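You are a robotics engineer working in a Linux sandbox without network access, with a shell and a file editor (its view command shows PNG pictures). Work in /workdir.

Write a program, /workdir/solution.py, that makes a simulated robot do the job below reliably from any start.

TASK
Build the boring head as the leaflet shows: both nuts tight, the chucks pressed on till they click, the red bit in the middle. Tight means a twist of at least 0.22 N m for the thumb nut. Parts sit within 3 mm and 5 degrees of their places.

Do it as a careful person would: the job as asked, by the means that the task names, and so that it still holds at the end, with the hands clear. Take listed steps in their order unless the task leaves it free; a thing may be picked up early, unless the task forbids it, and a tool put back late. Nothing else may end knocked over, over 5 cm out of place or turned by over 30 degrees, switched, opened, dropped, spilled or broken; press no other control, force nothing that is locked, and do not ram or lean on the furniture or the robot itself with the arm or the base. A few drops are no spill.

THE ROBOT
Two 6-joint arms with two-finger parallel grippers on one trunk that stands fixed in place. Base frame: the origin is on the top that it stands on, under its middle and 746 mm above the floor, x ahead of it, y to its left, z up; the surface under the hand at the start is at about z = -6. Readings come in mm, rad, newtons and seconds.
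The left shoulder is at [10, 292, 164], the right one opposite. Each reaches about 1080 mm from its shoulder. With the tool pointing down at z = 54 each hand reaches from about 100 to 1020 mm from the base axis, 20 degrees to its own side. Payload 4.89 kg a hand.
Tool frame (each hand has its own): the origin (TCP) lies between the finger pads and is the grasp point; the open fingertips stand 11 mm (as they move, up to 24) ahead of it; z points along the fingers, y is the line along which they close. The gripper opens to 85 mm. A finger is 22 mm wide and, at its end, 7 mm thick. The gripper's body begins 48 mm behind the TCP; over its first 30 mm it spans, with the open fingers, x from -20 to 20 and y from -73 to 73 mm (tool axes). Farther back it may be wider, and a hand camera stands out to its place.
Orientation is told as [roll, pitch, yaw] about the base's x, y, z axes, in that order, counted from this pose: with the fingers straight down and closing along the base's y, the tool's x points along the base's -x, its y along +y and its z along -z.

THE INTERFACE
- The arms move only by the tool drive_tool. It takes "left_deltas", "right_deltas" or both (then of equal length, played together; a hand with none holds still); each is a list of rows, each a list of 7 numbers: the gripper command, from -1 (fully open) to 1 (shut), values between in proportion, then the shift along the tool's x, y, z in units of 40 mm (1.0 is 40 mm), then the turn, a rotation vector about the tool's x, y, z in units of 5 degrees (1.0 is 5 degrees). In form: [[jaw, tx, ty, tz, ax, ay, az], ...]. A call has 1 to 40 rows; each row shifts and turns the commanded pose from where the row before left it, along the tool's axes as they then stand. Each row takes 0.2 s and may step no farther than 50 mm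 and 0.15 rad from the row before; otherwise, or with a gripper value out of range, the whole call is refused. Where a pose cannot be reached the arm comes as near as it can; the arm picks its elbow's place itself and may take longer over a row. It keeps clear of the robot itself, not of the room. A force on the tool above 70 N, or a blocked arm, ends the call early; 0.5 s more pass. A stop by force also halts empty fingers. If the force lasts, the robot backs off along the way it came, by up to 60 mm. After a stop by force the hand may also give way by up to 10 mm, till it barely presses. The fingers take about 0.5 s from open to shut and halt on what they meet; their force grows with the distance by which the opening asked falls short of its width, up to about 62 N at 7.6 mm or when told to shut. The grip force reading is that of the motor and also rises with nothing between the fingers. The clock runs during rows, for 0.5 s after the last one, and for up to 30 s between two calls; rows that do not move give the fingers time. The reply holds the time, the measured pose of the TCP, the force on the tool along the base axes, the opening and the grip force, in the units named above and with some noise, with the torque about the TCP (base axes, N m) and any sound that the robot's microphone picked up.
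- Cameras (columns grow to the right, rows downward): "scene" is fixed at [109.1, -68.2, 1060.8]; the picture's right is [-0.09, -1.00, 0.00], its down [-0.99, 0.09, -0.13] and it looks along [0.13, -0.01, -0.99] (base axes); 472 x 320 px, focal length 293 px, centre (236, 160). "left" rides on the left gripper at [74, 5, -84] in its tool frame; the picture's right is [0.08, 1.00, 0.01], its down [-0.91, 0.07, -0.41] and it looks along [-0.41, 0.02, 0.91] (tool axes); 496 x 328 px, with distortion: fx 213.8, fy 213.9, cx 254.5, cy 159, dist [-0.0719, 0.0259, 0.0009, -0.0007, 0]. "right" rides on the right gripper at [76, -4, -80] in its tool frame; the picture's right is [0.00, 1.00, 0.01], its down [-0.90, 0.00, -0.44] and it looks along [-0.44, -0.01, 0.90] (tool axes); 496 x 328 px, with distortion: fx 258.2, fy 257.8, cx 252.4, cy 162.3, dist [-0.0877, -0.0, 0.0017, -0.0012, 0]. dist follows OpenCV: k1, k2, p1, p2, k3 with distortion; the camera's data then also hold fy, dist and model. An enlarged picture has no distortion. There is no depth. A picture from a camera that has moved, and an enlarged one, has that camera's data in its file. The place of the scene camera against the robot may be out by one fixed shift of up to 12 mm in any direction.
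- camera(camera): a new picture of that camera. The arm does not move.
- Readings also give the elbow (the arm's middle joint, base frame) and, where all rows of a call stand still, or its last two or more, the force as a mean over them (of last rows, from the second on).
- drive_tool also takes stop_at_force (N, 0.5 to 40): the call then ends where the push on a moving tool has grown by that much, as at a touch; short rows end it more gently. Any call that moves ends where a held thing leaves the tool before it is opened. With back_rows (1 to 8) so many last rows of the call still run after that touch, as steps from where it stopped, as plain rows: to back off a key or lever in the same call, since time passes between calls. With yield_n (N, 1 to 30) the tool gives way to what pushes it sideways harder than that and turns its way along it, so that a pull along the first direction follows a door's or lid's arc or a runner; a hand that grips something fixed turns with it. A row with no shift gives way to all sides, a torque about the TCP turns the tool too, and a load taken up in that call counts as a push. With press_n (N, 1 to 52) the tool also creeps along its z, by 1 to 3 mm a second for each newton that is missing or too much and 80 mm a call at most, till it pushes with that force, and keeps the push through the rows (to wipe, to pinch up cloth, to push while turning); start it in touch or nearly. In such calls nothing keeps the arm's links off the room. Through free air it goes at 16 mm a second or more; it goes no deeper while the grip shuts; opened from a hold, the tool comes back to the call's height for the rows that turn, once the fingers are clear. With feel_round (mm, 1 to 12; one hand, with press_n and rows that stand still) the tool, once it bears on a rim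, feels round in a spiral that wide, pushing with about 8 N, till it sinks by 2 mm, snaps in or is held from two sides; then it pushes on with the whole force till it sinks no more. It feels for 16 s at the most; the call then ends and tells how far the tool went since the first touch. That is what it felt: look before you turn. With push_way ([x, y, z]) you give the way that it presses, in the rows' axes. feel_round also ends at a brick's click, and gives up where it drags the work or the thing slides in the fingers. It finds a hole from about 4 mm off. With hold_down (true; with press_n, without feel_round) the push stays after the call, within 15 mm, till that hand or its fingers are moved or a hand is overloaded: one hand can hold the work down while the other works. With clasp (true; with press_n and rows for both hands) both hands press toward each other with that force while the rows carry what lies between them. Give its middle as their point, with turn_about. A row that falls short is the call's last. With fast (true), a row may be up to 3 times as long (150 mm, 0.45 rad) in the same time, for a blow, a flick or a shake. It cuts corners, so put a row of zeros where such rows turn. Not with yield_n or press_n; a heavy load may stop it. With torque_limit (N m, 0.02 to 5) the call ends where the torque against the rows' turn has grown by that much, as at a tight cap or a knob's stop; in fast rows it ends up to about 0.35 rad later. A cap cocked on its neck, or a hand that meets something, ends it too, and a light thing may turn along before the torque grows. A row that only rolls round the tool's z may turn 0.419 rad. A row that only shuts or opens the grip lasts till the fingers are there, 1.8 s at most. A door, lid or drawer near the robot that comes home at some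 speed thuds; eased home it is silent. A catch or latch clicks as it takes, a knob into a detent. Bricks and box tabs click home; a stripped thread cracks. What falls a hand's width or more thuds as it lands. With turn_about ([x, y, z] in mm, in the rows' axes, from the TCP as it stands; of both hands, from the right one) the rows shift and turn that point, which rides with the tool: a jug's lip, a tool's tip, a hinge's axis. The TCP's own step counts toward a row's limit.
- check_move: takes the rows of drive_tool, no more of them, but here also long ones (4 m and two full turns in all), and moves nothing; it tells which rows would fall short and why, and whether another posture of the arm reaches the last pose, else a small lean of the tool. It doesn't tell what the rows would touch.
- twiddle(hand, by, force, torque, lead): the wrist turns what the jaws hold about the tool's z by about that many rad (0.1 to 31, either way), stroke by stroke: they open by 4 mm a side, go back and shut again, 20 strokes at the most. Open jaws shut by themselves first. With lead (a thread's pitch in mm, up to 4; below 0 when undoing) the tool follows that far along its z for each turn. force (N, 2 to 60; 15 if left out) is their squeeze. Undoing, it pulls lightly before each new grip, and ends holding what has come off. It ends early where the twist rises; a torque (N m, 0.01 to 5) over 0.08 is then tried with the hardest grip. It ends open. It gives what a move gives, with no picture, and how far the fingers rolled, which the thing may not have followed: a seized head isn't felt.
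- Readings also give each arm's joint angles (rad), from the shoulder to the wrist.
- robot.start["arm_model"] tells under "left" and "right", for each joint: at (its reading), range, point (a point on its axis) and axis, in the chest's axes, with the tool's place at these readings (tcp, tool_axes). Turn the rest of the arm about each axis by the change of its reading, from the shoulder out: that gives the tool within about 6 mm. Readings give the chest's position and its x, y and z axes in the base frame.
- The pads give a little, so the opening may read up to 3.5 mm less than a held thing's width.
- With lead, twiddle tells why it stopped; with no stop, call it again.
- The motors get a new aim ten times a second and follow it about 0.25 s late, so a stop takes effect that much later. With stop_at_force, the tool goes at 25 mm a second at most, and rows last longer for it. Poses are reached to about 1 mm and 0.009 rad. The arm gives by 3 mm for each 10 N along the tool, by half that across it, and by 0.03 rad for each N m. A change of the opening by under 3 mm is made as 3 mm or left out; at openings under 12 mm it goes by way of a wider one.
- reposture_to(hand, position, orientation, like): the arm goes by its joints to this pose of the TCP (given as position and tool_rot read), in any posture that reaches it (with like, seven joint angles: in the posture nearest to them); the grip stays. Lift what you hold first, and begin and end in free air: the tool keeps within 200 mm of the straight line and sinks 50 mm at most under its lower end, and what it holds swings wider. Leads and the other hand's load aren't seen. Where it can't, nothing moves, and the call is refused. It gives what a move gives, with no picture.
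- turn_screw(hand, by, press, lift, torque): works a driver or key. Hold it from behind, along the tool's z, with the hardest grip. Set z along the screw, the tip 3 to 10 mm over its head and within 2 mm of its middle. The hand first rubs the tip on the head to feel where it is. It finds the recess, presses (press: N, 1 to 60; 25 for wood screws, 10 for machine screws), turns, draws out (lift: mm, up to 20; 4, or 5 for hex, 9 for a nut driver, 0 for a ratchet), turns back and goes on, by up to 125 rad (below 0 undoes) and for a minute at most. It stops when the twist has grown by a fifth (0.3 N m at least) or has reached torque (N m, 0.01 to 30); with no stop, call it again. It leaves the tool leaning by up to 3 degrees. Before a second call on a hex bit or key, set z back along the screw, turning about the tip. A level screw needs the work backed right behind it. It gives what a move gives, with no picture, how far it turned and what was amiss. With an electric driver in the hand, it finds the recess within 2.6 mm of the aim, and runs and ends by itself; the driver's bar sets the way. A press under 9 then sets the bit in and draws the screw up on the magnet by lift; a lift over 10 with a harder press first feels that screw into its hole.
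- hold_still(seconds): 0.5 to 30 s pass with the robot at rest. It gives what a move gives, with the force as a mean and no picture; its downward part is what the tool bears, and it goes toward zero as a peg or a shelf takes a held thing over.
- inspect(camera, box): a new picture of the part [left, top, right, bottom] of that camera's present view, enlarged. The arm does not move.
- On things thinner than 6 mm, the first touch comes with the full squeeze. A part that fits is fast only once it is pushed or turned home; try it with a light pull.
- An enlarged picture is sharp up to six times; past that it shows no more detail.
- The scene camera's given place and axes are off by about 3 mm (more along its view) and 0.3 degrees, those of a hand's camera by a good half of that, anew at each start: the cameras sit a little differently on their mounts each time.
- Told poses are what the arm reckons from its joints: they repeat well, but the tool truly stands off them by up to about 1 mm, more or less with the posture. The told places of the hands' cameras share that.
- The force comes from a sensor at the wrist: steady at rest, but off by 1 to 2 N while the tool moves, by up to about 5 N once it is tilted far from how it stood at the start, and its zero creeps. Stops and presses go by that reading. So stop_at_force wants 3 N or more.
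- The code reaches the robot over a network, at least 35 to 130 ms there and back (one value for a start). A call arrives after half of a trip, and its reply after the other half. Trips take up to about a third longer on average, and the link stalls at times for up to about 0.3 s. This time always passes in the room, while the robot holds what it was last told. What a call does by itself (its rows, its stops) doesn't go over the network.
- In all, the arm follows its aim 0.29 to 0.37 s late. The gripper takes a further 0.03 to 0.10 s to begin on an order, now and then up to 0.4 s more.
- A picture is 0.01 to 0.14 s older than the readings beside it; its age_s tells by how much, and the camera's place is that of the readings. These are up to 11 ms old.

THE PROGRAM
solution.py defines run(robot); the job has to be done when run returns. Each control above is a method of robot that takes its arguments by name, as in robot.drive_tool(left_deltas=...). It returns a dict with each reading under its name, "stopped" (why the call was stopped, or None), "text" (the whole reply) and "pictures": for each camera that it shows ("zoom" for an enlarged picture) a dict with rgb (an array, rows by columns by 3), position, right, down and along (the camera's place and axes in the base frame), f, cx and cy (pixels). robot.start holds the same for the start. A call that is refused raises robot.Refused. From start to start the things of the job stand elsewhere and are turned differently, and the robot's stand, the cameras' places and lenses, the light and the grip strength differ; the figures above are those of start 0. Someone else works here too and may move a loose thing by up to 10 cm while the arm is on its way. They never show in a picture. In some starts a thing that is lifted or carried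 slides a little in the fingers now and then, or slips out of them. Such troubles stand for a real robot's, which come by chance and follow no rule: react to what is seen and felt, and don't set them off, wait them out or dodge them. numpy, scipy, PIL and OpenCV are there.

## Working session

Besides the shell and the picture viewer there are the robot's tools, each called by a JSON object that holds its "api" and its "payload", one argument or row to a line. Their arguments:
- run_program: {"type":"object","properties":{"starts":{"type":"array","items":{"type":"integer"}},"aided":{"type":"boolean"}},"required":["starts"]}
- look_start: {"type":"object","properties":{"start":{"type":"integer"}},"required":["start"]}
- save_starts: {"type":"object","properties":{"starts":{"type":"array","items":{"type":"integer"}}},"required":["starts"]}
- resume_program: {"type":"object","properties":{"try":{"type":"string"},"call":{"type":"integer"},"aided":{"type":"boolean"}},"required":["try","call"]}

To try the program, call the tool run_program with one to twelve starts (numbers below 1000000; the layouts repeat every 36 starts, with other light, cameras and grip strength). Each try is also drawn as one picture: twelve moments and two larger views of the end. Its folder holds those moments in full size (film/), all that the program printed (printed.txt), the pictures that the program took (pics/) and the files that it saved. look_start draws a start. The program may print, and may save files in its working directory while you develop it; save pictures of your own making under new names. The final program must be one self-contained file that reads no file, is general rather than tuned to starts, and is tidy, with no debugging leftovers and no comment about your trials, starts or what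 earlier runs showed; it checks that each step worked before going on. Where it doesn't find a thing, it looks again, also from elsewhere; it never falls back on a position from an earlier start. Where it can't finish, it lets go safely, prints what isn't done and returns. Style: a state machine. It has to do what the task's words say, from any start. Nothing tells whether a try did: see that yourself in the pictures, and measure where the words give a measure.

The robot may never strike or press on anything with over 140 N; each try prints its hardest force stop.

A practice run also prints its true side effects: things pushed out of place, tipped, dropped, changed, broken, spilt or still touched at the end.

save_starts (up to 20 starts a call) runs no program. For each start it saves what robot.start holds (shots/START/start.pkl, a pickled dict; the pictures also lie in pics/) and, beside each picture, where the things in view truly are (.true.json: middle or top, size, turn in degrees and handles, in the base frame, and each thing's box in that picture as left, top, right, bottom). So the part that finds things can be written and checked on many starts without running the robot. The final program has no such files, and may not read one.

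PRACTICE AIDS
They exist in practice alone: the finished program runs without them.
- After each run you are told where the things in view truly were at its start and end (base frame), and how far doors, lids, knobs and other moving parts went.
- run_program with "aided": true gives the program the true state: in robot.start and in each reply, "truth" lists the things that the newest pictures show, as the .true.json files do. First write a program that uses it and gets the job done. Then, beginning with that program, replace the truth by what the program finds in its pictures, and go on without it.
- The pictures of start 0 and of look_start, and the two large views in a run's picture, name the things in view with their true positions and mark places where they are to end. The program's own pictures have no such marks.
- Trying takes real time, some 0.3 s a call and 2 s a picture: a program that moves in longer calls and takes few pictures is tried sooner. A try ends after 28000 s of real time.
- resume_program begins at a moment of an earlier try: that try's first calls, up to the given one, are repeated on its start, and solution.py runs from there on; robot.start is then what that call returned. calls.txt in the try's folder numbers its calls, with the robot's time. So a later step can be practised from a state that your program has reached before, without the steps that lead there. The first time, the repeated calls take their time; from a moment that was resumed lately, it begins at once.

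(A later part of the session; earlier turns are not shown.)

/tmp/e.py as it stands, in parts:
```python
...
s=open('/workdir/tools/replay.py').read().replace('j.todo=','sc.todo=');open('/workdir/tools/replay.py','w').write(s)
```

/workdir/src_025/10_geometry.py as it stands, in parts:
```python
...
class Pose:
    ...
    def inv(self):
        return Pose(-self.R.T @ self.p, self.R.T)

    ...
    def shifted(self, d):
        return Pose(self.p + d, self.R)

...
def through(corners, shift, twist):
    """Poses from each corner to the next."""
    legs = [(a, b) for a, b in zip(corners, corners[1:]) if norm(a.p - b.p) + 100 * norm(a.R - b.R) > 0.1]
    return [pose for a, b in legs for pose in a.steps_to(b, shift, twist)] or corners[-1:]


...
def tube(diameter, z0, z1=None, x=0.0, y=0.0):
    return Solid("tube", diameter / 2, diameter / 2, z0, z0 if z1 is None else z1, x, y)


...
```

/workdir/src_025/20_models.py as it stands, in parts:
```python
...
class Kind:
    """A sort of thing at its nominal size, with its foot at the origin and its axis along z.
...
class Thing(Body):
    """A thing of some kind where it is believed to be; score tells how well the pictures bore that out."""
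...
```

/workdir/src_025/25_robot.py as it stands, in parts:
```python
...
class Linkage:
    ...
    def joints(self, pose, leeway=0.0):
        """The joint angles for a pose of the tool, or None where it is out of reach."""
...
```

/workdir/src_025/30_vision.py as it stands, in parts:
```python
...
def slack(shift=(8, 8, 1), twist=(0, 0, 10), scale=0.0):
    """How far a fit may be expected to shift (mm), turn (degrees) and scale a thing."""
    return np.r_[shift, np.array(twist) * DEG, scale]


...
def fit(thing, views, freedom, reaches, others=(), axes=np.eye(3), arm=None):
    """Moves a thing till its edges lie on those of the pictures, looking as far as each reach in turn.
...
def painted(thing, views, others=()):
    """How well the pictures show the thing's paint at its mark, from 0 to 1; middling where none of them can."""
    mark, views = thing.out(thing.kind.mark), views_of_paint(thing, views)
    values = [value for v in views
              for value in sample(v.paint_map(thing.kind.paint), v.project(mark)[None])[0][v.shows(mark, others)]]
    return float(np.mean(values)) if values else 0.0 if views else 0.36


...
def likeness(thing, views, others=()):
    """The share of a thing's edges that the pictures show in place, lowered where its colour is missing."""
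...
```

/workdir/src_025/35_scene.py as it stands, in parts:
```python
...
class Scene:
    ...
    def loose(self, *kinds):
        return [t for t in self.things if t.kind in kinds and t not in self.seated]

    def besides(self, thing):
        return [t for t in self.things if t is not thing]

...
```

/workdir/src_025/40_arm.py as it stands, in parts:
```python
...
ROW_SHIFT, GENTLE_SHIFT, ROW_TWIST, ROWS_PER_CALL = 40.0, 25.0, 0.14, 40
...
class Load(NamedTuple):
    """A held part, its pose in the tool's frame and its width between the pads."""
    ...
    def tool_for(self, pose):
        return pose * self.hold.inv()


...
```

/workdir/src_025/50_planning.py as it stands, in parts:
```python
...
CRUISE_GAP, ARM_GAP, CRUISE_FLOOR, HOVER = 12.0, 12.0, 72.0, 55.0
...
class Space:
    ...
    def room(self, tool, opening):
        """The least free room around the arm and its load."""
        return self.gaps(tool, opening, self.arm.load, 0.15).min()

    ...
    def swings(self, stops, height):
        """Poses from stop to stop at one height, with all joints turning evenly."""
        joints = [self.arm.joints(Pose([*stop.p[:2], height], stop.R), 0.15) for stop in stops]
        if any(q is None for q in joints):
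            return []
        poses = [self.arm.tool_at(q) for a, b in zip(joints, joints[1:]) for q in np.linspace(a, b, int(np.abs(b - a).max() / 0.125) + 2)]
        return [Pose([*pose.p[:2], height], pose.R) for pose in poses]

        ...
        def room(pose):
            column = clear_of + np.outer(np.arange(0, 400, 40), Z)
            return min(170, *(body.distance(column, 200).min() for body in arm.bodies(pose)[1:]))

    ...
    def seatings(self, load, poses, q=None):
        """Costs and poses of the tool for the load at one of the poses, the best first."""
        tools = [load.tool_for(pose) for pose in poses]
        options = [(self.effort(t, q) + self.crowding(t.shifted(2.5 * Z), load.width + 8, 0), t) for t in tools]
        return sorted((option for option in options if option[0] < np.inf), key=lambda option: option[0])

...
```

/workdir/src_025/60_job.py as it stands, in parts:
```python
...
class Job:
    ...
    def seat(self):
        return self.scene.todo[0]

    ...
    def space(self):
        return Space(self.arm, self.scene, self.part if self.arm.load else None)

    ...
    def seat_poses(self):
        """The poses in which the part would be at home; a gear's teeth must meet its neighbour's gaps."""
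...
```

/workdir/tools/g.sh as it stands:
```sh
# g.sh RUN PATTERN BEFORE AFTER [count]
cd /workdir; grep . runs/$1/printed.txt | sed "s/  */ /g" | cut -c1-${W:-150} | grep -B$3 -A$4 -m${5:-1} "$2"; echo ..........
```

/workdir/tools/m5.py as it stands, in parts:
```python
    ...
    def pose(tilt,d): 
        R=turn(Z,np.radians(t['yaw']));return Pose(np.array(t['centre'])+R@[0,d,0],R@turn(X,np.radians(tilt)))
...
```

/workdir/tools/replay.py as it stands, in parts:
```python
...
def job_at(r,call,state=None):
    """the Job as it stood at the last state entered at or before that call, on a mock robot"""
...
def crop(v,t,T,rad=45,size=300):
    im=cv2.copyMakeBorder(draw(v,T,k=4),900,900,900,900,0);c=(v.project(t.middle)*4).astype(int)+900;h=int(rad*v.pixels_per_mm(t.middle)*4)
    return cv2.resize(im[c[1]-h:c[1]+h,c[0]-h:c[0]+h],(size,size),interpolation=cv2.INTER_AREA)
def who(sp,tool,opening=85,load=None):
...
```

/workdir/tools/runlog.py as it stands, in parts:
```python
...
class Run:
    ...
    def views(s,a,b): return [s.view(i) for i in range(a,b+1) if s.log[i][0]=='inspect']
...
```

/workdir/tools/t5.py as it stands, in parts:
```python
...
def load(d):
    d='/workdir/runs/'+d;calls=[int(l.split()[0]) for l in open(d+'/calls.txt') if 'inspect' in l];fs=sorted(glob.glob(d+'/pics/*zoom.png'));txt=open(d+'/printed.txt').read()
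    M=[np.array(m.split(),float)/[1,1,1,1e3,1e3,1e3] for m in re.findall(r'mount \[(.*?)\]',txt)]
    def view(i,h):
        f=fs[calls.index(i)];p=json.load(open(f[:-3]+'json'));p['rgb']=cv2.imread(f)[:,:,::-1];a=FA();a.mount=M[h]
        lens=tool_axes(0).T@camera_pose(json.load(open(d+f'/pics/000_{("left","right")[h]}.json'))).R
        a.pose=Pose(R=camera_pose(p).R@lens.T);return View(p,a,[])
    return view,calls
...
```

```bash
cd /workdir && export OMP_NUM_THREADS=1 OPENBLAS_NUM_THREADS=1 && cat >> tools/replay.py <<'EOF'
def holding(name,call,side,width):
    r=Run(name);j=job_at(r,call,'INSERT');a=j.arm=j.arms[side];a.load=Load(j.part,a.pose.inv()*j.part.pose,width*r.scale);j.robot.o[a.name]=a.opening=a.asked=a.load.width;return r,j,a
def why(sp,goal,opening):
    start=sp.arm.pose;ends=[(e.p[:2],sp.room(e,opening)) for e in (start,goal)];print('start',start.p,sp.arm.q,'ends',[round(e[1],1) for e in ends],who(sp,start,opening,sp.arm.load),'goal q',sp.arm.joints(goal))
    least=lambda pose:min(CRUISE_GAP,*(gap+.1*norm(pose.p[:2]-xy)-3 for xy,gap in ends))
    for h in max(start.p[2],goal.p[2])+np.array([0,35,70,120,190,280]):
        ac=sp.swings([start,goal],h);P=through([start,*ac,goal],ROW_SHIFT,ROW_TWIST)
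        bad=[(i,p.p.round(),who(sp,p,opening,sp.arm.load),round(least(p))) for i,p in enumerate(P) if sp.room(p,opening)<=least(p)]
        print('  h',round(h),len(ac),len(P),len(bad),bad[:2])
EOF
cat > /tmp/t.py <<'EOF'
exec(open('/workdir/tools/replay.py').read())
for args in (('025_start29',826,0,7.6),('025_start29',902,1,7.6),('025_start30',492,1,29.3)):
    r,j,a=holding(*args);sp=j.space();G=sp.seatings(a.load,j.seat_poses());print(args,len(G))
    if G: why(sp,G[0][1].shifted((j.seat.entry-j.seat.home+22)*Z),a.load.width)
    else:
        for p in j.seat_poses()[::3]: print(who(sp,a.load.tool_for(p).shifted(2.5*Z),a.load.width+8))
EOF
python3 /tmp/t.py; grep -c "INSERT.*\n" /dev/null; for f in runs/02[0-5]*/printed.txt; do grep -A1 ">INSERT" $f | grep ">LAY_DOWN" | sed "s|^|$f |" | head -2; done
```

```text
('025_start29', 826, 0, 7.6) 22
start [ 314.5 -204.4  130.9] [0.98 0.5  1.5  2.   1.57 2.55] ends [np.float64(15.3), np.float64(131.7)] (15, 'body-1', 'hand') goal q [ 0.74 -0.09  2.07  1.98  1.57  2.77]
  h 191 7 14 2 [(0, array([ 314., -204.,  161.]), (5, 'body-1', 'hand'), 12), (1, array([ 315., -204.,  191.]), (5, 'body-1', 'hand'), 12)]
  h 226 7 15 3 [(0, array([ 314., -204.,  163.]), (5, 'body-1', 'hand'), 12), (1, array([ 315., -204.,  194.]), (5, 'body-1', 'hand'), 12)]
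  h 261 7 17 4 [(0, array([ 314., -204.,  163.]), (5, 'body-1', 'hand'), 12), (1, array([ 314., -204.,  196.]), (5, 'body-1', 'hand'), 12)]
  h 311 7 20 8 [(0, array([ 314., -204.,  167.]), (5, 'body-1', 'hand'), 12), (1, array([ 314., -204.,  203.]), (5, 'body-1', 'hand'), 12)]
  h 381 7 23 10 [(0, array([ 314., -204.,  167.]), (5, 'body-1', 'hand'), 12), (1, array([ 314., -204.,  202.]), (5, 'body-1', 'hand'), 12)]
  h 471 8 24 9 [(0, array([ 314., -204.,  169.]), (5, 'body-1', 'hand'), 12), (1, array([ 314., -204.,  206.]), (5, 'body-1', 'hand'), 12)]
('025_start29', 902, 1, 7.6) 23
start [ 310.5 -283.   133.5] [ 0.01 -0.5   2.5   1.99  1.57  0.01] ends [np.float64(17.9), np.float64(27.0)] (18, 'body-13', 'link2') goal q [0.94 0.24 1.7  1.94 1.57 0.74]
  h 193 9 17 7 [(2, array([ 328., -250.,  193.]), (-2, 'body-13', 'link2'), 12), (3, array([ 336., -231.,  193.]), (-8, 'body-13', 'link2'), 12)]
  h 228 9 19 8 [(3, array([ 328., -250.,  228.]), (-4, 'body-13', 'link2'), 12), (4, array([ 336., -231.,  228.]), (-10, 'body-13', 'link2'), 12)]
  h 263 9 21 8 [(4, array([ 328., -250.,  263.]), (-5, 'body-13', 'link2'), 12), (5, array([ 336., -231.,  263.]), (-12, 'body-13', 'link2'), 12)]
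  h 313 9 24 9 [(5, array([ 328., -250.,  313.]), (-5, 'body-13', 'link2'), 12), (6, array([ 336., -231.,  313.]), (-12, 'body-13', 'link2'), 12)]
  h 383 9 27 9 [(7, array([ 329., -250.,  383.]), (-3, 'body-13', 'link2'), 12), (8, array([ 336., -231.,  383.]), (-10, 'body-13', 'link2'), 12)]
  h 473 9 32 8 [(9, array([ 330., -250.,  473.]), (2, 'body-13', 'link2'), 12), (10, array([ 337., -231.,  473.]), (-4, 'body-13', 'link2'), 12)]
('025_start30', 492, 1, 29.3) 23
start [-133.6 -126.6   99.7] [ 1.95 -0.12  2.38  2.23  1.83 -1.45] ends [np.float64(1.5), np.float64(37.8)] (1, 'body-13', 'link2') goal q [ 1.05  0.29  1.82  2.09  1.83 -1.49]
  h 135 9 17 11 [(0, array([-134., -127.,  135.]), (-24, 'body-13', 'link2'), -2), (1, array([-120., -104.,  135.]), (-4, 'body-13', 'link2'), 1)]
  h 170 9 19 13 [(0, array([-134., -127.,  135.]), (-24, 'body-13', 'link2'), -2), (1, array([-134., -127.,  170.]), (-44, 'body-13', 'link2'), -2)]
  h 205 9 21 16 [(0, array([-134., -127.,  135.]), (-24, 'body-13', 'link2'), -2), (1, array([-134., -127.,  170.]), (-44, 'body-13', 'link2'), -2)]
  h 255 9 24 17 [(0, array([-134., -127.,  139.]), (-27, 'body-13', 'link2'), -2), (1, array([-134., -127.,  177.]), (-48, 'body-13', 'link2'), -2)]
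  h 325 9 27 19 [(0, array([-134., -127.,  137.]), (-26, 'body-13', 'link2'), -2), (1, array([-134., -127.,  175.]), (-46, 'body-13', 'link2'), -2)]
  h 415 9 32 20 [(0, array([-134., -127.,  139.]), (-27, 'body-13', 'link2'), -2), (1, array([-134., -127.,  179.]), (-48, 'body-13', 'link2'), -2)]
0
runs/020_start16/printed.txt 1057s #518 >LAY_DOWN r nut
runs/020_start16/printed.txt 1092s #538 >LAY_DOWN r nut
runs/020_start8/printed.txt 1709s #764 >LAY_DOWN r chuck
runs/021_start3/printed.txt 1573s #748 >LAY_DOWN r chuck
runs/021_start3/printed.txt 1606s #770 >LAY_DOWN r chuck
runs/021_start6/printed.txt 823s #504 >LAY_DOWN r washer
runs/021_start6/printed.txt 1084s #586 >LAY_DOWN r nut
runs/022_start16/printed.txt 892s #517 >LAY_DOWN r nut
runs/022_start16/printed.txt 1158s #575 >LAY_DOWN r nut
runs/022_start48/printed.txt 667s #426 >LAY_DOWN r nut
runs/022_start48/printed.txt 906s #482 >LAY_DOWN r nut
runs/023_start39/printed.txt 1678s #771 >LAY_DOWN r chuck
runs/023_start39/printed.txt 1714s #793 >LAY_DOWN r chuck
runs/023_start41/printed.txt 1037s #550 >LAY_DOWN r nut
runs/023_start42/printed.txt 948s #528 >LAY_DOWN r washer
runs/023_start42/printed.txt 1207s #610 >LAY_DOWN r nut
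runs/023_start44/printed.txt 1474s #663 >LAY_DOWN r chuck
runs/023_start44/printed.txt 1511s #685 >LAY_DOWN r chuck
runs/023_start52/printed.txt 940s #496 >LAY_DOWN r nut
runs/025_start21/printed.txt 1424s #642 >LAY_DOWN r chuck
runs/025_start21/printed.txt 1456s #664 >LAY_DOWN r chuck
runs/025_start27/printed.txt 1345s #669 >LAY_DOWN r black bit
runs/025_start27/printed.txt 1380s #691 >LAY_DOWN r black bit
runs/025_start29/printed.txt 612s #387 >LAY_DOWN r washer
runs/025_start29/printed.txt 1953s #826 >LAY_DOWN l black bit
runs/025_start30/printed.txt 1006s #492 >LAY_DOWN r nut
runs/025_start30/printed.txt 1013s #494 >LAY_DOWN r nutgrep: warning: stray \ before n
```

```bash
cd /workdir && grep -h "passed its limit" runs/01[5-9]*/printed.txt runs/02*/printed.txt | cut -c1-110; W=120 sh tools/g.sh 025_start27 'limit at 97' 7 3; W=120 sh tools/g.sh 025_start24 'limit at 81' 7 3; cat > /tmp/ts.py <<'EOF'
import glob,re,numpy as np
R={}
for f in sorted(glob.glob('/workdir/runs/02[0-5]*/printed.txt')):
    t=open(f).read()
    for m in re.finditer(r'foot-home \w+ \[(.*)\]\n.*>FASTEN (\w) (\w+)\n.*stop_4 p\[(.*?)\].*\n.*press52 p\[(.*?)\]',t):
        z=lambda s:float(s.split()[2]);R.setdefault(m[3],[]).append((z(m[1]),z(m[4])-z(m[5])))
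for k,v in R.items():
    a=np.array(v);print(k,len(a),'foot',np.percentile(a[:,0],[0,10,50,75,90,98,100]).round(1),'sank in press52',np.percentile(a[:,1],[0,10,50,75,90,95,98,100]).round(1))
EOF
python3 /tmp/ts.py
```

```text
  #280 dr stop_4 p[324.   43.5 103.7] F[ 1  0 -1] o0.0 the force on the tool passed its limit at 70 N (the rea
  #281 dr press52 p[325.3  42.3 104.1] F[0 0 1] o0.0 the force on the tool passed its limit at 70 N (the readi
  #592 dr  p[ 356.3 -178.9   51.5] F[1 1 0] o0.0 the force on the tool passed its limit at 70 N (the readings 
  #439 dr  p[ 279.6 -254.1   41.6] F[-2  0  4] o0.0 the force on the tool passed its limit at 70 N (the readin
  #191 dr press52 p[289.1  29.5  52.7] F[0 0 1] o0.0 the force on the tool passed its limit at 91 N (the readi
  #274 dr press52 p[278.8  -8.   68.7] F[1 0 1] o9.5 the force on the tool passed its limit at 70 N (the readi
  #544 dr  p[ 340.1 -312.7   48.9] F[0 0 0] o18.8 the force on the tool passed its limit at 70 N (the readings
  #334 dr press52 p[272.7  -2.6  63.8] F[0 0 2] o9.5 the force on the tool passed its limit at 70 N (the readi
  #321 dr press52 p[ 246.6 -173.1   67.5] F[ 0 -1  1] o9.7 the force on the tool passed its limit at 81 N (the
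  #263 dr press52 p[214.8 114.8  65.6] F[-1  0  3] o10.5 the force on the tool passed its limit at 97 N (the r
  #508 dr  p[ 326.7 -262.6   48.9] F[0 0 1] o20.5 the force on the tool passed its limit at 70 N (the readings
  #385 dr  p[ 314.6 -162.6   50.4] F[0 1 0] o22.9 the force on the tool passed its limit at 70 N (the readings
 #246 dr stop_5 p[161.4 228.8 59.1] F[0 0 0] o24.6 
392s #250 >INSERT l spindle
 #254 dr stop_7 p[218.6 112. 77.6] F[ 0 -1 -3] o10.5 TOUCH 
 #255 dr press22 p[218.8 112. 77.4] F[ 1 -1 19] o10.5 
 foot-home spindle [0.1 0.3 1.5]
406s #257 >FASTEN l spindle
 #261 dr stop_4 p[214.6 115. 65.5] F[1 0 0] o23.8 TOUCH 
 #263 dr press52 p[214.8 114.8 65.6] F[-1 0 3] o10.5 the force on the tool passed its limit at 97 N (the readings are fr
 touch +0.14
420s #265 >CHECK l spindle
 fit check spindle 0.77 [214.1 114.5 51.2] t0 y40 moved [ 0.1 -0.2 1.2]
..........
484s #304 >PICK r spindle
 #305 dr stop_5 p[453.6 67. 50.2] F[0 0 0] o23.9 
492s #309 >INSERT r spindle
 #313 dr stop_7 p[ 247. -172.5 75.4] F[0 0 1] o9.7 TOUCH 
 foot-home spindle [0.2 0.6 0.5]
504s #315 >FASTEN r spindle
 #319 dr stop_4 p[ 246.3 -173.1 67.6] F[-1 -1 -1] o23.5 TOUCH 
 #321 dr press52 p[ 246.6 -173.1 67.5] F[ 0 -1 1] o9.7 the force on the tool passed its limit at 81 N (the readings are 
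 touch +0.12
517s #323 >CHECK r spindle
 fit check spindle 0.77 [ 247.4 -171.8 51. ] t0 y-37 moved [ 0.1 0.4 -0.4]
..........
bearing 163 foot [-0.1  0.3  1.   1.7  2.3  3.8  4. ] sank in press52 [0.  0.1 0.9 1.8 2.5 3.2 4.1 4.4]
spindle 155 foot [-0.2  0.4  0.9  1.2  4.7  6.2  6.9] sank in press52 [-0.8 -0.4 -0.2 -0.1  3.7  5.   5.4  6.3]
chuck 44 foot [0.8 1.1 1.3 1.4 1.6 1.6 1.7] sank in press52 [0.7 1.3 1.5 1.6 1.8 1.8 1.9 1.9]
```

```bash
cd /workdir && export OMP_NUM_THREADS=1 OPENBLAS_NUM_THREADS=1 && cat > /tmp/t.py <<'EOF'
exec(open('/workdir/tools/replay.py').read())
r=Run('025_start29');S=pickle.load(open(r.d+'/scenes.pkl','rb'));b=next(e[0] for e in S if e[0]>962)
j=job_at(r,b);t=j.scene.loose(BLACK_BIT)[0];V=r.views(963,b)
print(t.middle,[round(likeness(t,[v]),2) for v in V],painted(t,V))
cv2.imwrite('/tmp/a.png',np.vstack([np.hstack([crop(v,t,[],45,560),crop(v,t,[t],45,560)]) for v in V]))
EOF
python3 /tmp/t.py; cat src/00_head.py; sed -n '/^def through/,/^class Solid/p' src/10_geometry.py;  grep -n "def steps_to" -A 8 src/10_geometry.py
```

```text
[ 251.77 -109.84    3.63] [np.float64(0.51), np.float64(0.5)] 0.9952372312545776
"""Builds the three-spindle boring head.

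The hand cameras find each part by fitting its model to the edges in their pictures.
A state machine then fetches the parts in the leaflet's order, seats each by touch and
checks it before it goes on. Lengths are in mm, angles in rad and forces in N.
"""

from enum import Enum, auto
from functools import lru_cache
from itertools import chain, islice, product, takewhile
from typing import NamedTuple

import cv2
import numpy as np
from numpy.linalg import norm


def through(corners, shift, twist):
    """Poses from each corner to the next."""
    legs = [(a, b) for a, b in zip(corners, corners[1:]) if norm(a.p - b.p) + 100 * norm(a.R - b.R) > 0.1]
    return [pose for a, b in legs for pose in a.steps_to(b, shift, twist)] or corners[-1:]


def dotted(lines):
    """Rows of point and tangent along straight lines."""
    rows = [np.zeros((0, 6))]
    for start, end in np.array(lines, float):
        length = norm(end - start)
        count = int(min(length / 1.5, 16 + length / 15))
        if count:
            points = start + np.outer((np.arange(count) + 0.5) / count, end - start)
            rows.append(np.hstack([points, np.broadcast_to((end - start) / length, points.shape)]))
    return np.vstack(rows)


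class Solid(NamedTuple):
84:    def steps_to(self, goal, shift, twist):
85-        """Poses along the straight way to the goal, no farther apart than shift and twist."""
86-        d, r = goal.p - self.p, rotvec(goal.R @ self.R.T)
87-        count = int(max(norm(d) / shift, norm(r) / twist)) + 1
88-        return [Pose(self.p + d * k / count, turn(r, k / count) @ self.R) for k in range(1, count + 1)]
89-
90-    @property
91-    def z(self):
92-        return self.R[:, 2]
```

View /tmp/a.png

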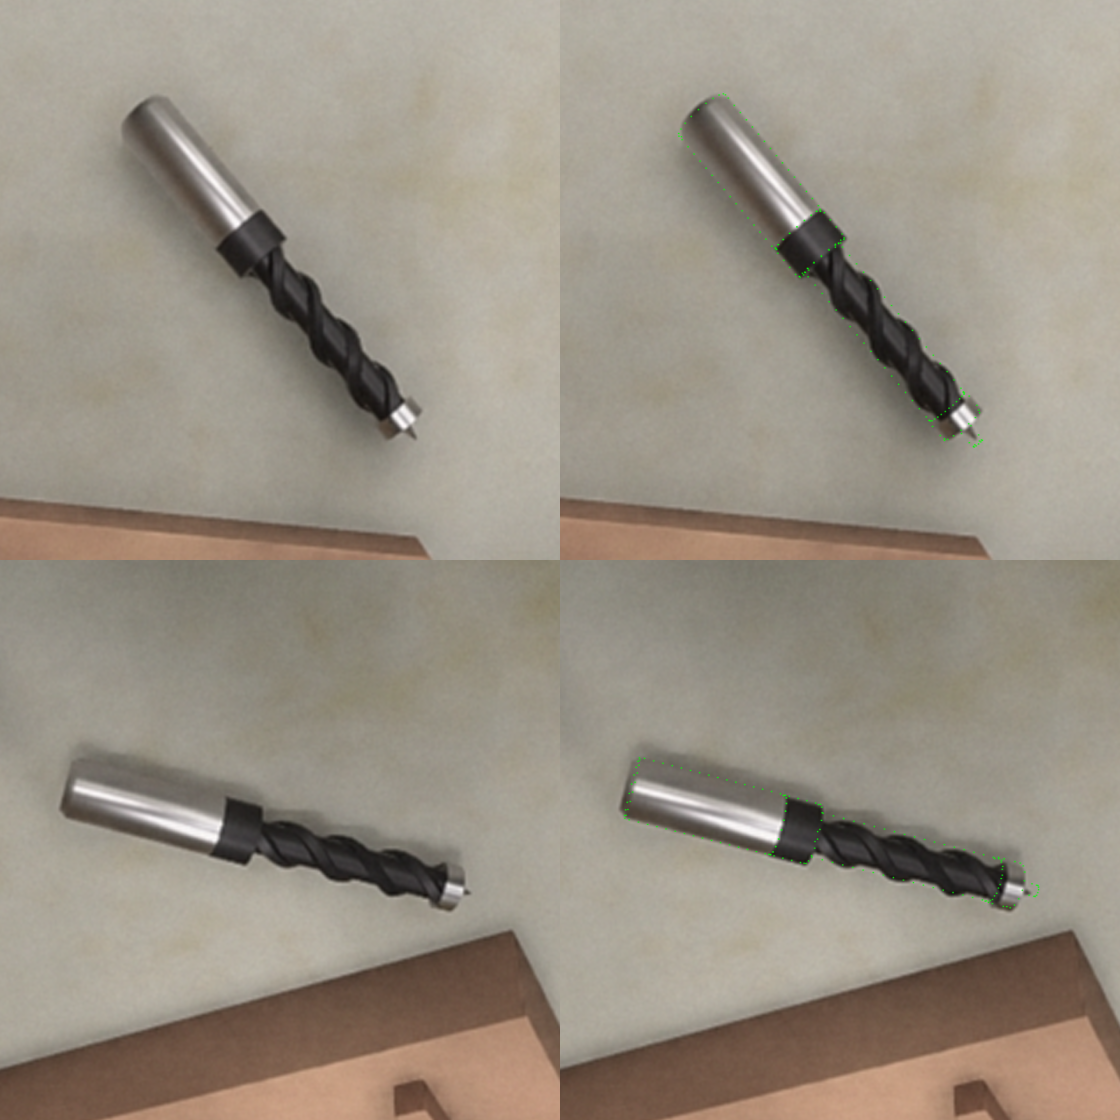

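```bash
cd /workdir && export OMP_NUM_THREADS=1 OPENBLAS_NUM_THREADS=1 && cat > /tmp/t.py <<'EOF'
exec(open('/workdir/tools/replay.py').read())
r=Run('025_start29');S=pickle.load(open(r.d+'/scenes.pkl','rb'));b=next(e[0] for e in S if e[0]>962)
j=job_at(r,b);t=j.scene.loose(BLACK_BIT)[0];V=r.views(963,b)
sets=[(t,V,[])]
for a,b in ((832,843),(810,821),(857,870)):
    j=job_at(r,b,'PICK');sets.append((j.part,r.views(a+1,b),j.scene.besides(j.part)))
def sc(p,tip=1):
    f,c0,c1,d,h0,h1,dc,dh=p
    k=Kind('b',[tube(10,f,c0),tube(dc,c0,c1),tube(d,c1,h0),tube(dh,h0,h1)]+[tube(1.2,h1,70)]*tip,'dark',BLACK_BIT.mark,6,(91,),slants=(12,90));o=[]
    for t,V,O in sets:
        k.paint=t.kind.paint;o.append(fit(Thing(k,t.pose,t.scale),V,slack((2,2,.7)),(2,1.5),O).score)
    return np.array(o)
p=np.array([0,24,30,7.4,62,66,10,7.8]);w=np.array([3,1,1,1]);best=sc(p);print(best)
for it in range(3):
    for i in range(8):
        for d in (.5,-.5,1.2,-1.2):
            q=p.copy();q[i]+=d;s=sc(q)
            if s@w>best@w+.003:p,best=q,s
    print(p,best,sc(p,0))
EOF
python3 /tmp/t.py; sed -n '/^class Solid/,$p' src/10_geometry.py
```

```text
[0.53 0.67 0.68 0.62]
[-0.5 24.  30.   6.9 62.5 66.  10.   7.8] [0.56 0.66 0.68 0.64] [0.58 0.7  0.74 0.7 ]
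[-1.  24.  30.   6.4 63.  66.  10.   7.8] [0.59 0.65 0.67 0.64] [0.62 0.69 0.73 0.71]
[-1.  24.  30.   6.4 63.  66.  10.   7.8] [0.59 0.65 0.67 0.64] [0.62 0.69 0.73 0.71]
class Solid(NamedTuple):
    """An upright box (half sizes a, b), tube or gear (radius a); without height, a line on a face."""
    form: str
    a: float
    b: float
    z0: float
    z1: float
    x: float = 0.0
    y: float = 0.0

    @property
    def middle(self):
        return np.array([self.x, self.y, (self.z0 + self.z1) / 2])

    @property
    def half(self):
        return np.array([self.a, self.b, (self.z1 - self.z0) / 2])

    def distance(self, points):
        x, y, z = np.abs(points - self.middle).T
        across = [x - self.a, y - self.b] if self.form == "box" else [np.hypot(x, y) - self.a]
        gaps = np.array(across + [z - self.half[2]])
        return norm(np.maximum(gaps, 0), axis=0) + np.minimum(gaps.max(0), 0)

    def hides(self, points, eye, grow):
        o, d = points - self.middle, eye - points + 1e-9
        half = self.half * ([0.85, 0.85, 1] if self.form == "gear" else 1) + grow
        near, far = (-o - half * np.sign(d)) / d, (-o + half * np.sign(d)) / d
        if self.form != "box":
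            a, b = (d[:, :2] ** 2).sum(1), (o[:, :2] * d[:, :2]).sum(1)
            root = np.sqrt(np.maximum(b * b - a * ((o[:, :2] ** 2).sum(1) - half[0] ** 2), 0))
            near[:, :2], far[:, :2] = ((-b - root) / a)[:, None], ((-b + root) / a)[:, None]
        return np.maximum(near.max(1), 0) < np.minimum(far.min(1), 1)

    @lru_cache(None)
    def creases(self):
        """Rows of point and tangent along the sharp edges."""
        centre, levels = np.array([self.x, self.y, 0.0]), {self.z0, self.z1}
        if self.form == "tube":
            radial = circle(1, count=int(np.clip(4 * self.a, 12, 48)))
            return np.vstack([np.c_[centre + self.a * radial + Z * z, np.cross(Z, radial)] for z in levels])
        if self.form == "gear":
            teeth = [turn(Z, (k + 0.5) * TOOTH) for k in range(TEETH)]
            tooth = [([0.775 * self.a, side * 0.086 * self.a, z], [self.a, side * 0.035 * self.a, z])
                     for side in (-1, 1) for z in levels] + [([self.a, 0, self.z0 + 1.5], [self.a, 0, self.z1 - 1.5])]
            return dotted(np.concatenate([np.array(tooth) @ R.T for R in teeth]))
        corners = centre + self.half * [[-1, -1, 0], [1, -1, 0], [1, 1, 0], [-1, 1, 0]]
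        return dotted([(corners[k] + Z * z, corners[k - 1] + Z * z) for k in range(4) for z in levels]
                      + [(c + Z * self.z0, c + Z * self.z1) for c in corners])

    def outline(self, eye):
        """The sharp edges and, of a tube, the two sides as the eye sees them."""
        rows, centre = self.creases(), np.array([self.x, self.y, 0.0])
        away = norm((eye - centre)[:2])
        if self.form == "gear":
            return rows[np.abs(rows[:, 2] - (self.z0 if eye[2] > self.middle[2] else self.z1)) > 0.1]
        if self.form == "tube" and self.z1 > self.z0 and away > 1.2 * self.a:
            sides = [centre + turn(Z, heading(eye - centre) + s * np.arccos(self.a / away))[:, 0] * self.a for s in (-1, 1)]
            return np.vstack([rows, dotted([(c + Z * self.z0, c + Z * self.z1) for c in sides])])
        return rows

    @lru_cache(1024)
    def surface(self, step):
        """Points all over the faces."""
        ticks = [np.linspace(-1, 1, int(2 * h / step) + 2) for h in self.half]
        points = np.stack(np.meshgrid(*ticks), -1).reshape(-1, 3)
        points = points[np.abs(points).max(1) == 1]
        if self.form != "box":
            points[:, :2] = unit(points[:, :2]) * np.abs(points[:, :2]).max(1, keepdims=True)
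        return self.middle + points * self.half


def box(length, width, z0, z1=None, x=0.0, y=0.0):
    return Solid("box", length / 2, width / 2, z0, z0 if z1 is None else z1, x, y)


def tube(diameter, z0, z1=None, x=0.0, y=0.0):
    return Solid("tube", diameter / 2, diameter / 2, z0, z0 if z1 is None else z1, x, y)


@lru_cache(1024)
def bounds(solids):
    """The middle and the half sizes of a box around the solids."""
    low = np.min([s.middle - s.half for s in solids], axis=0)
    high = np.max([s.middle + s.half for s in solids], axis=0)
    return (low + high) / 2, (high - low) / 2


class Body:
    """Solids at a pose."""

    def __init__(self, pose, solids, scale=1.0):
        self.pose, self.solids, self.scale = pose, tuple(solids), scale
        self.filled = [s for s in solids if s.z1 > s.z0]

    def out(self, points):
        return self.pose.out(np.asarray(points) * self.scale)

    def into(self, points):
        return self.pose.into(points) / self.scale

    @property
    def middle(self):
        return self.out(bounds(self.solids)[0])

    @property
    def radius(self):
        return norm(bounds(self.solids)[1]) * self.scale

    @property
    def height(self):
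        return max(s.z1 for s in self.solids) * self.scale

    def surface(self, step):
        return self.out(np.vstack([s.surface(step) for s in self.filled]))

    def distance(self, points, limit=30.0):
        """How far each point lies from the body; all beyond the limit count as far away."""
        local, (middle, half) = self.into(points), bounds(self.solids)
        near = (np.abs(local - middle) - half).max(1) * self.scale < limit
        result = np.full(len(local), 999.0)
        if near.any():
            result[near] = np.min([s.distance(local[near]) for s in self.filled], axis=0) * self.scale
        return result

    def hides(self, points, eye, grow=-0.25):
        """Which of the points the body hides from the eye."""
        rays, toward = points - eye, self.middle - eye
        share = np.clip(rays @ toward / (rays ** 2).sum(1), 0, 1)
        hidden = norm(toward - rays * share[:, None], axis=1) < self.radius + 2 * abs(grow)
        if hidden.any():
            local, local_eye = self.into(points[hidden]), self.into(eye)
            hidden[hidden] = np.any([s.hides(local, local_eye, grow) for s in self.filled], axis=0)
        return hidden
```

```bash
cd /workdir && wc -l src/*.py && cat src/00_head.py src/10_geometry.py
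```

```text
   17 src/00_head.py
  256 src/10_geometry.py
   86 src/20_models.py
   69 src/22_tables.py
   78 src/25_robot.py
  250 src/30_vision.py
  220 src/35_scene.py
  135 src/40_arm.py
  255 src/50_planning.py
  428 src/60_job.py
   69 src/90_dev.py
 1863 total
"""Builds the three-spindle boring head.

The hand cameras find each part by fitting its model to the edges in their pictures.
A state machine then fetches the parts in the leaflet's order, seats each by touch and
checks it before it goes on. Lengths are in mm, angles in rad and forces in N.
"""

from enum import Enum, auto
from functools import lru_cache
from itertools import chain, islice, product, takewhile
from typing import NamedTuple

import cv2
import numpy as np
from numpy.linalg import norm


# ---------------------------------------------------------------- geometry

X, Y, Z = np.eye(3)
DEG = np.pi / 180
TEETH = 16
TOOTH = 2 * np.pi / TEETH


def unit(v):
    v = np.asarray(v, float)
    return v / np.maximum(norm(v, axis=-1, keepdims=True), 1e-9)


def turn(axis, angle=1.0):
    return cv2.Rodrigues(np.asarray(axis, float) * angle)[0]


def rotvec(R):
    return cv2.Rodrigues(R)[0].ravel()


def cross(a, b):
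    return np.array([a[1] * b[2] - a[2] * b[1], a[2] * b[0] - a[0] * b[2], a[0] * b[1] - a[1] * b[0]])


def angle_between(a, b):
    return float(np.arctan2(norm(cross(a, b)), a @ b))


def swing(a, b):
    """The least rotation that takes direction a to direction b."""
    return turn(unit(cross(a, b)), angle_between(a, b))


def wrap(a, period=2 * np.pi):
    return (a + period / 2) % period - period / 2


def heading(v):
    return float(np.arctan2(v[1], v[0]))


def ramp(value, low, high):
    return np.clip((value - low) / (high - low), 0, 1)


def circle(radius, z=0.0, count=8):
    t = np.arange(count) * 2 * np.pi / count
    return np.c_[radius * np.cos(t), radius * np.sin(t), np.full(count, z)]


def attitude(yaw, tilt=0.0):
    return turn(Z, yaw) @ turn(Y, tilt)


def tool_axes(yaw, pitch=0.0, roll=0.0):
    """Fingers down, leant sideways by roll, about the closing line by pitch, then turned by yaw."""
    return attitude(yaw, pitch) @ turn(X, roll) @ np.diag([-1.0, 1.0, -1.0])


class Pose:
    def __init__(self, p=(0, 0, 0), R=np.eye(3)):
        self.p, self.R = np.array(p, float), np.array(R, float)

    def __mul__(self, other):
        return Pose(self.p + self.R @ other.p, self.R @ other.R)

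    def inv(self):
        return Pose(-self.R.T @ self.p, self.R.T)

    def out(self, points):
        return np.asarray(points, float) @ self.R.T + self.p

    def into(self, points):
        return (np.asarray(points, float) - self.p) @ self.R

    def shifted(self, d):
        return Pose(self.p + d, self.R)

    def spun(self, centre, angle):
        """Turned about the upright line through the centre."""
        return Pose(centre, turn(Z, angle)) * self.shifted(-centre)

    def steps_to(self, goal, shift, twist):
        """Poses along the straight way to the goal, no farther apart than shift and twist."""
        d, r = goal.p - self.p, rotvec(goal.R @ self.R.T)
        count = int(max(norm(d) / shift, norm(r) / twist)) + 1
        return [Pose(self.p + d * k / count, turn(r, k / count) @ self.R) for k in range(1, count + 1)]

    @property
    def z(self):
        return self.R[:, 2]

    @property
    def tilt(self):
        return angle_between(self.z, Z)

    @property
    def yaw(self):
        return heading(self.R[:, 0])


def through(corners, shift, twist):
    """Poses from each corner to the next."""
    legs = [(a, b) for a, b in zip(corners, corners[1:]) if norm(a.p - b.p) + 100 * norm(a.R - b.R) > 0.1]
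    return [pose for a, b in legs for pose in a.steps_to(b, shift, twist)] or corners[-1:]


def dotted(lines):
    """Rows of point and tangent along straight lines."""
    rows = [np.zeros((0, 6))]
    for start, end in np.array(lines, float):
        length = norm(end - start)
        count = int(min(length / 1.5, 16 + length / 15))
        if count:
            points = start + np.outer((np.arange(count) + 0.5) / count, end - start)
            rows.append(np.hstack([points, np.broadcast_to((end - start) / length, points.shape)]))
    return np.vstack(rows)


class Solid(NamedTuple):
    """An upright box (half sizes a, b), tube or gear (radius a); without height, a line on a face."""
    form: str
    a: float
    b: float
    z0: float
    z1: float
    x: float = 0.0
    y: float = 0.0

    @property
    def middle(self):
        return np.array([self.x, self.y, (self.z0 + self.z1) / 2])

    @property
    def half(self):
        return np.array([self.a, self.b, (self.z1 - self.z0) / 2])

    def distance(self, points):
        x, y, z = np.abs(points - self.middle).T
        across = [x - self.a, y - self.b] if self.form == "box" else [np.hypot(x, y) - self.a]
        gaps = np.array(across + [z - self.half[2]])
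        return norm(np.maximum(gaps, 0), axis=0) + np.minimum(gaps.max(0), 0)

    def hides(self, points, eye, grow):
        o, d = points - self.middle, eye - points + 1e-9
        half = self.half * ([0.85, 0.85, 1] if self.form == "gear" else 1) + grow
        near, far = (-o - half * np.sign(d)) / d, (-o + half * np.sign(d)) / d
        if self.form != "box":
            a, b = (d[:, :2] ** 2).sum(1), (o[:, :2] * d[:, :2]).sum(1)
            root = np.sqrt(np.maximum(b * b - a * ((o[:, :2] ** 2).sum(1) - half[0] ** 2), 0))
            near[:, :2], far[:, :2] = ((-b - root) / a)[:, None], ((-b + root) / a)[:, None]
        return np.maximum(near.max(1), 0) < np.minimum(far.min(1), 1)

    @lru_cache(None)
    def creases(self):
        """Rows of point and tangent along the sharp edges."""
        centre, levels = np.array([self.x, self.y, 0.0]), {self.z0, self.z1}
        if self.form == "tube":
            radial = circle(1, count=int(np.clip(4 * self.a, 12, 48)))
            return np.vstack([np.c_[centre + self.a * radial + Z * z, np.cross(Z, radial)] for z in levels])
        if self.form == "gear":
            teeth = [turn(Z, (k + 0.5) * TOOTH) for k in range(TEETH)]
            tooth = [([0.775 * self.a, side * 0.086 * self.a, z], [self.a, side * 0.035 * self.a, z])
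                     for side in (-1, 1) for z in levels] + [([self.a, 0, self.z0 + 1.5], [self.a, 0, self.z1 - 1.5])]
            return dotted(np.concatenate([np.array(tooth) @ R.T for R in teeth]))
        corners = centre + self.half * [[-1, -1, 0], [1, -1, 0], [1, 1, 0], [-1, 1, 0]]
        return dotted([(corners[k] + Z * z, corners[k - 1] + Z * z) for k in range(4) for z in levels]
                      + [(c + Z * self.z0, c + Z * self.z1) for c in corners])

    def outline(self, eye):
        """The sharp edges and, of a tube, the two sides as the eye sees them."""
        rows, centre = self.creases(), np.array([self.x, self.y, 0.0])
        away = norm((eye - centre)[:2])
        if self.form == "gear":
            return rows[np.abs(rows[:, 2] - (self.z0 if eye[2] > self.middle[2] else self.z1)) > 0.1]
        if self.form == "tube" and self.z1 > self.z0 and away > 1.2 * self.a:
            sides = [centre + turn(Z, heading(eye - centre) + s * np.arccos(self.a / away))[:, 0] * self.a for s in (-1, 1)]
            return np.vstack([rows, dotted([(c + Z * self.z0, c + Z * self.z1) for c in sides])])
        return rows

    @lru_cache(1024)
    def surface(self, step):
        """Points all over the faces."""
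        ticks = [np.linspace(-1, 1, int(2 * h / step) + 2) for h in self.half]
        points = np.stack(np.meshgrid(*ticks), -1).reshape(-1, 3)
        points = points[np.abs(points).max(1) == 1]
        if self.form != "box":
            points[:, :2] = unit(points[:, :2]) * np.abs(points[:, :2]).max(1, keepdims=True)
        return self.middle + points * self.half


def box(length, width, z0, z1=None, x=0.0, y=0.0):
    return Solid("box", length / 2, width / 2, z0, z0 if z1 is None else z1, x, y)


def tube(diameter, z0, z1=None, x=0.0, y=0.0):
    return Solid("tube", diameter / 2, diameter / 2, z0, z0 if z1 is None else z1, x, y)


@lru_cache(1024)
def bounds(solids):
    """The middle and the half sizes of a box around the solids."""
    low = np.min([s.middle - s.half for s in solids], axis=0)
    high = np.max([s.middle + s.half for s in solids], axis=0)
    return (low + high) / 2, (high - low) / 2


class Body:
    """Solids at a pose."""

    def __init__(self, pose, solids, scale=1.0):
        self.pose, self.solids, self.scale = pose, tuple(solids), scale
        self.filled = [s for s in solids if s.z1 > s.z0]

    def out(self, points):
        return self.pose.out(np.asarray(points) * self.scale)

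    def into(self, points):
        return self.pose.into(points) / self.scale

    @property
    def middle(self):
        return self.out(bounds(self.solids)[0])

    @property
    def radius(self):
        return norm(bounds(self.solids)[1]) * self.scale

    @property
    def height(self):
        return max(s.z1 for s in self.solids) * self.scale

    def surface(self, step):
        return self.out(np.vstack([s.surface(step) for s in self.filled]))

    def distance(self, points, limit=30.0):
        """How far each point lies from the body; all beyond the limit count as far away."""
        local, (middle, half) = self.into(points), bounds(self.solids)
        near = (np.abs(local - middle) - half).max(1) * self.scale < limit
        result = np.full(len(local), 999.0)
        if near.any():
            result[near] = np.min([s.distance(local[near]) for s in self.filled], axis=0) * self.scale
        return result

    def hides(self, points, eye, grow=-0.25):
        """Which of the points the body hides from the eye."""
        rays, toward = points - eye, self.middle - eye
        share = np.clip(rays @ toward / (rays ** 2).sum(1), 0, 1)
        hidden = norm(toward - rays * share[:, None], axis=1) < self.radius + 2 * abs(grow)
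        if hidden.any():
            local, local_eye = self.into(points[hidden]), self.into(eye)
            hidden[hidden] = np.any([s.hides(local, local_eye, grow) for s in self.filled], axis=0)
        return hidden
```

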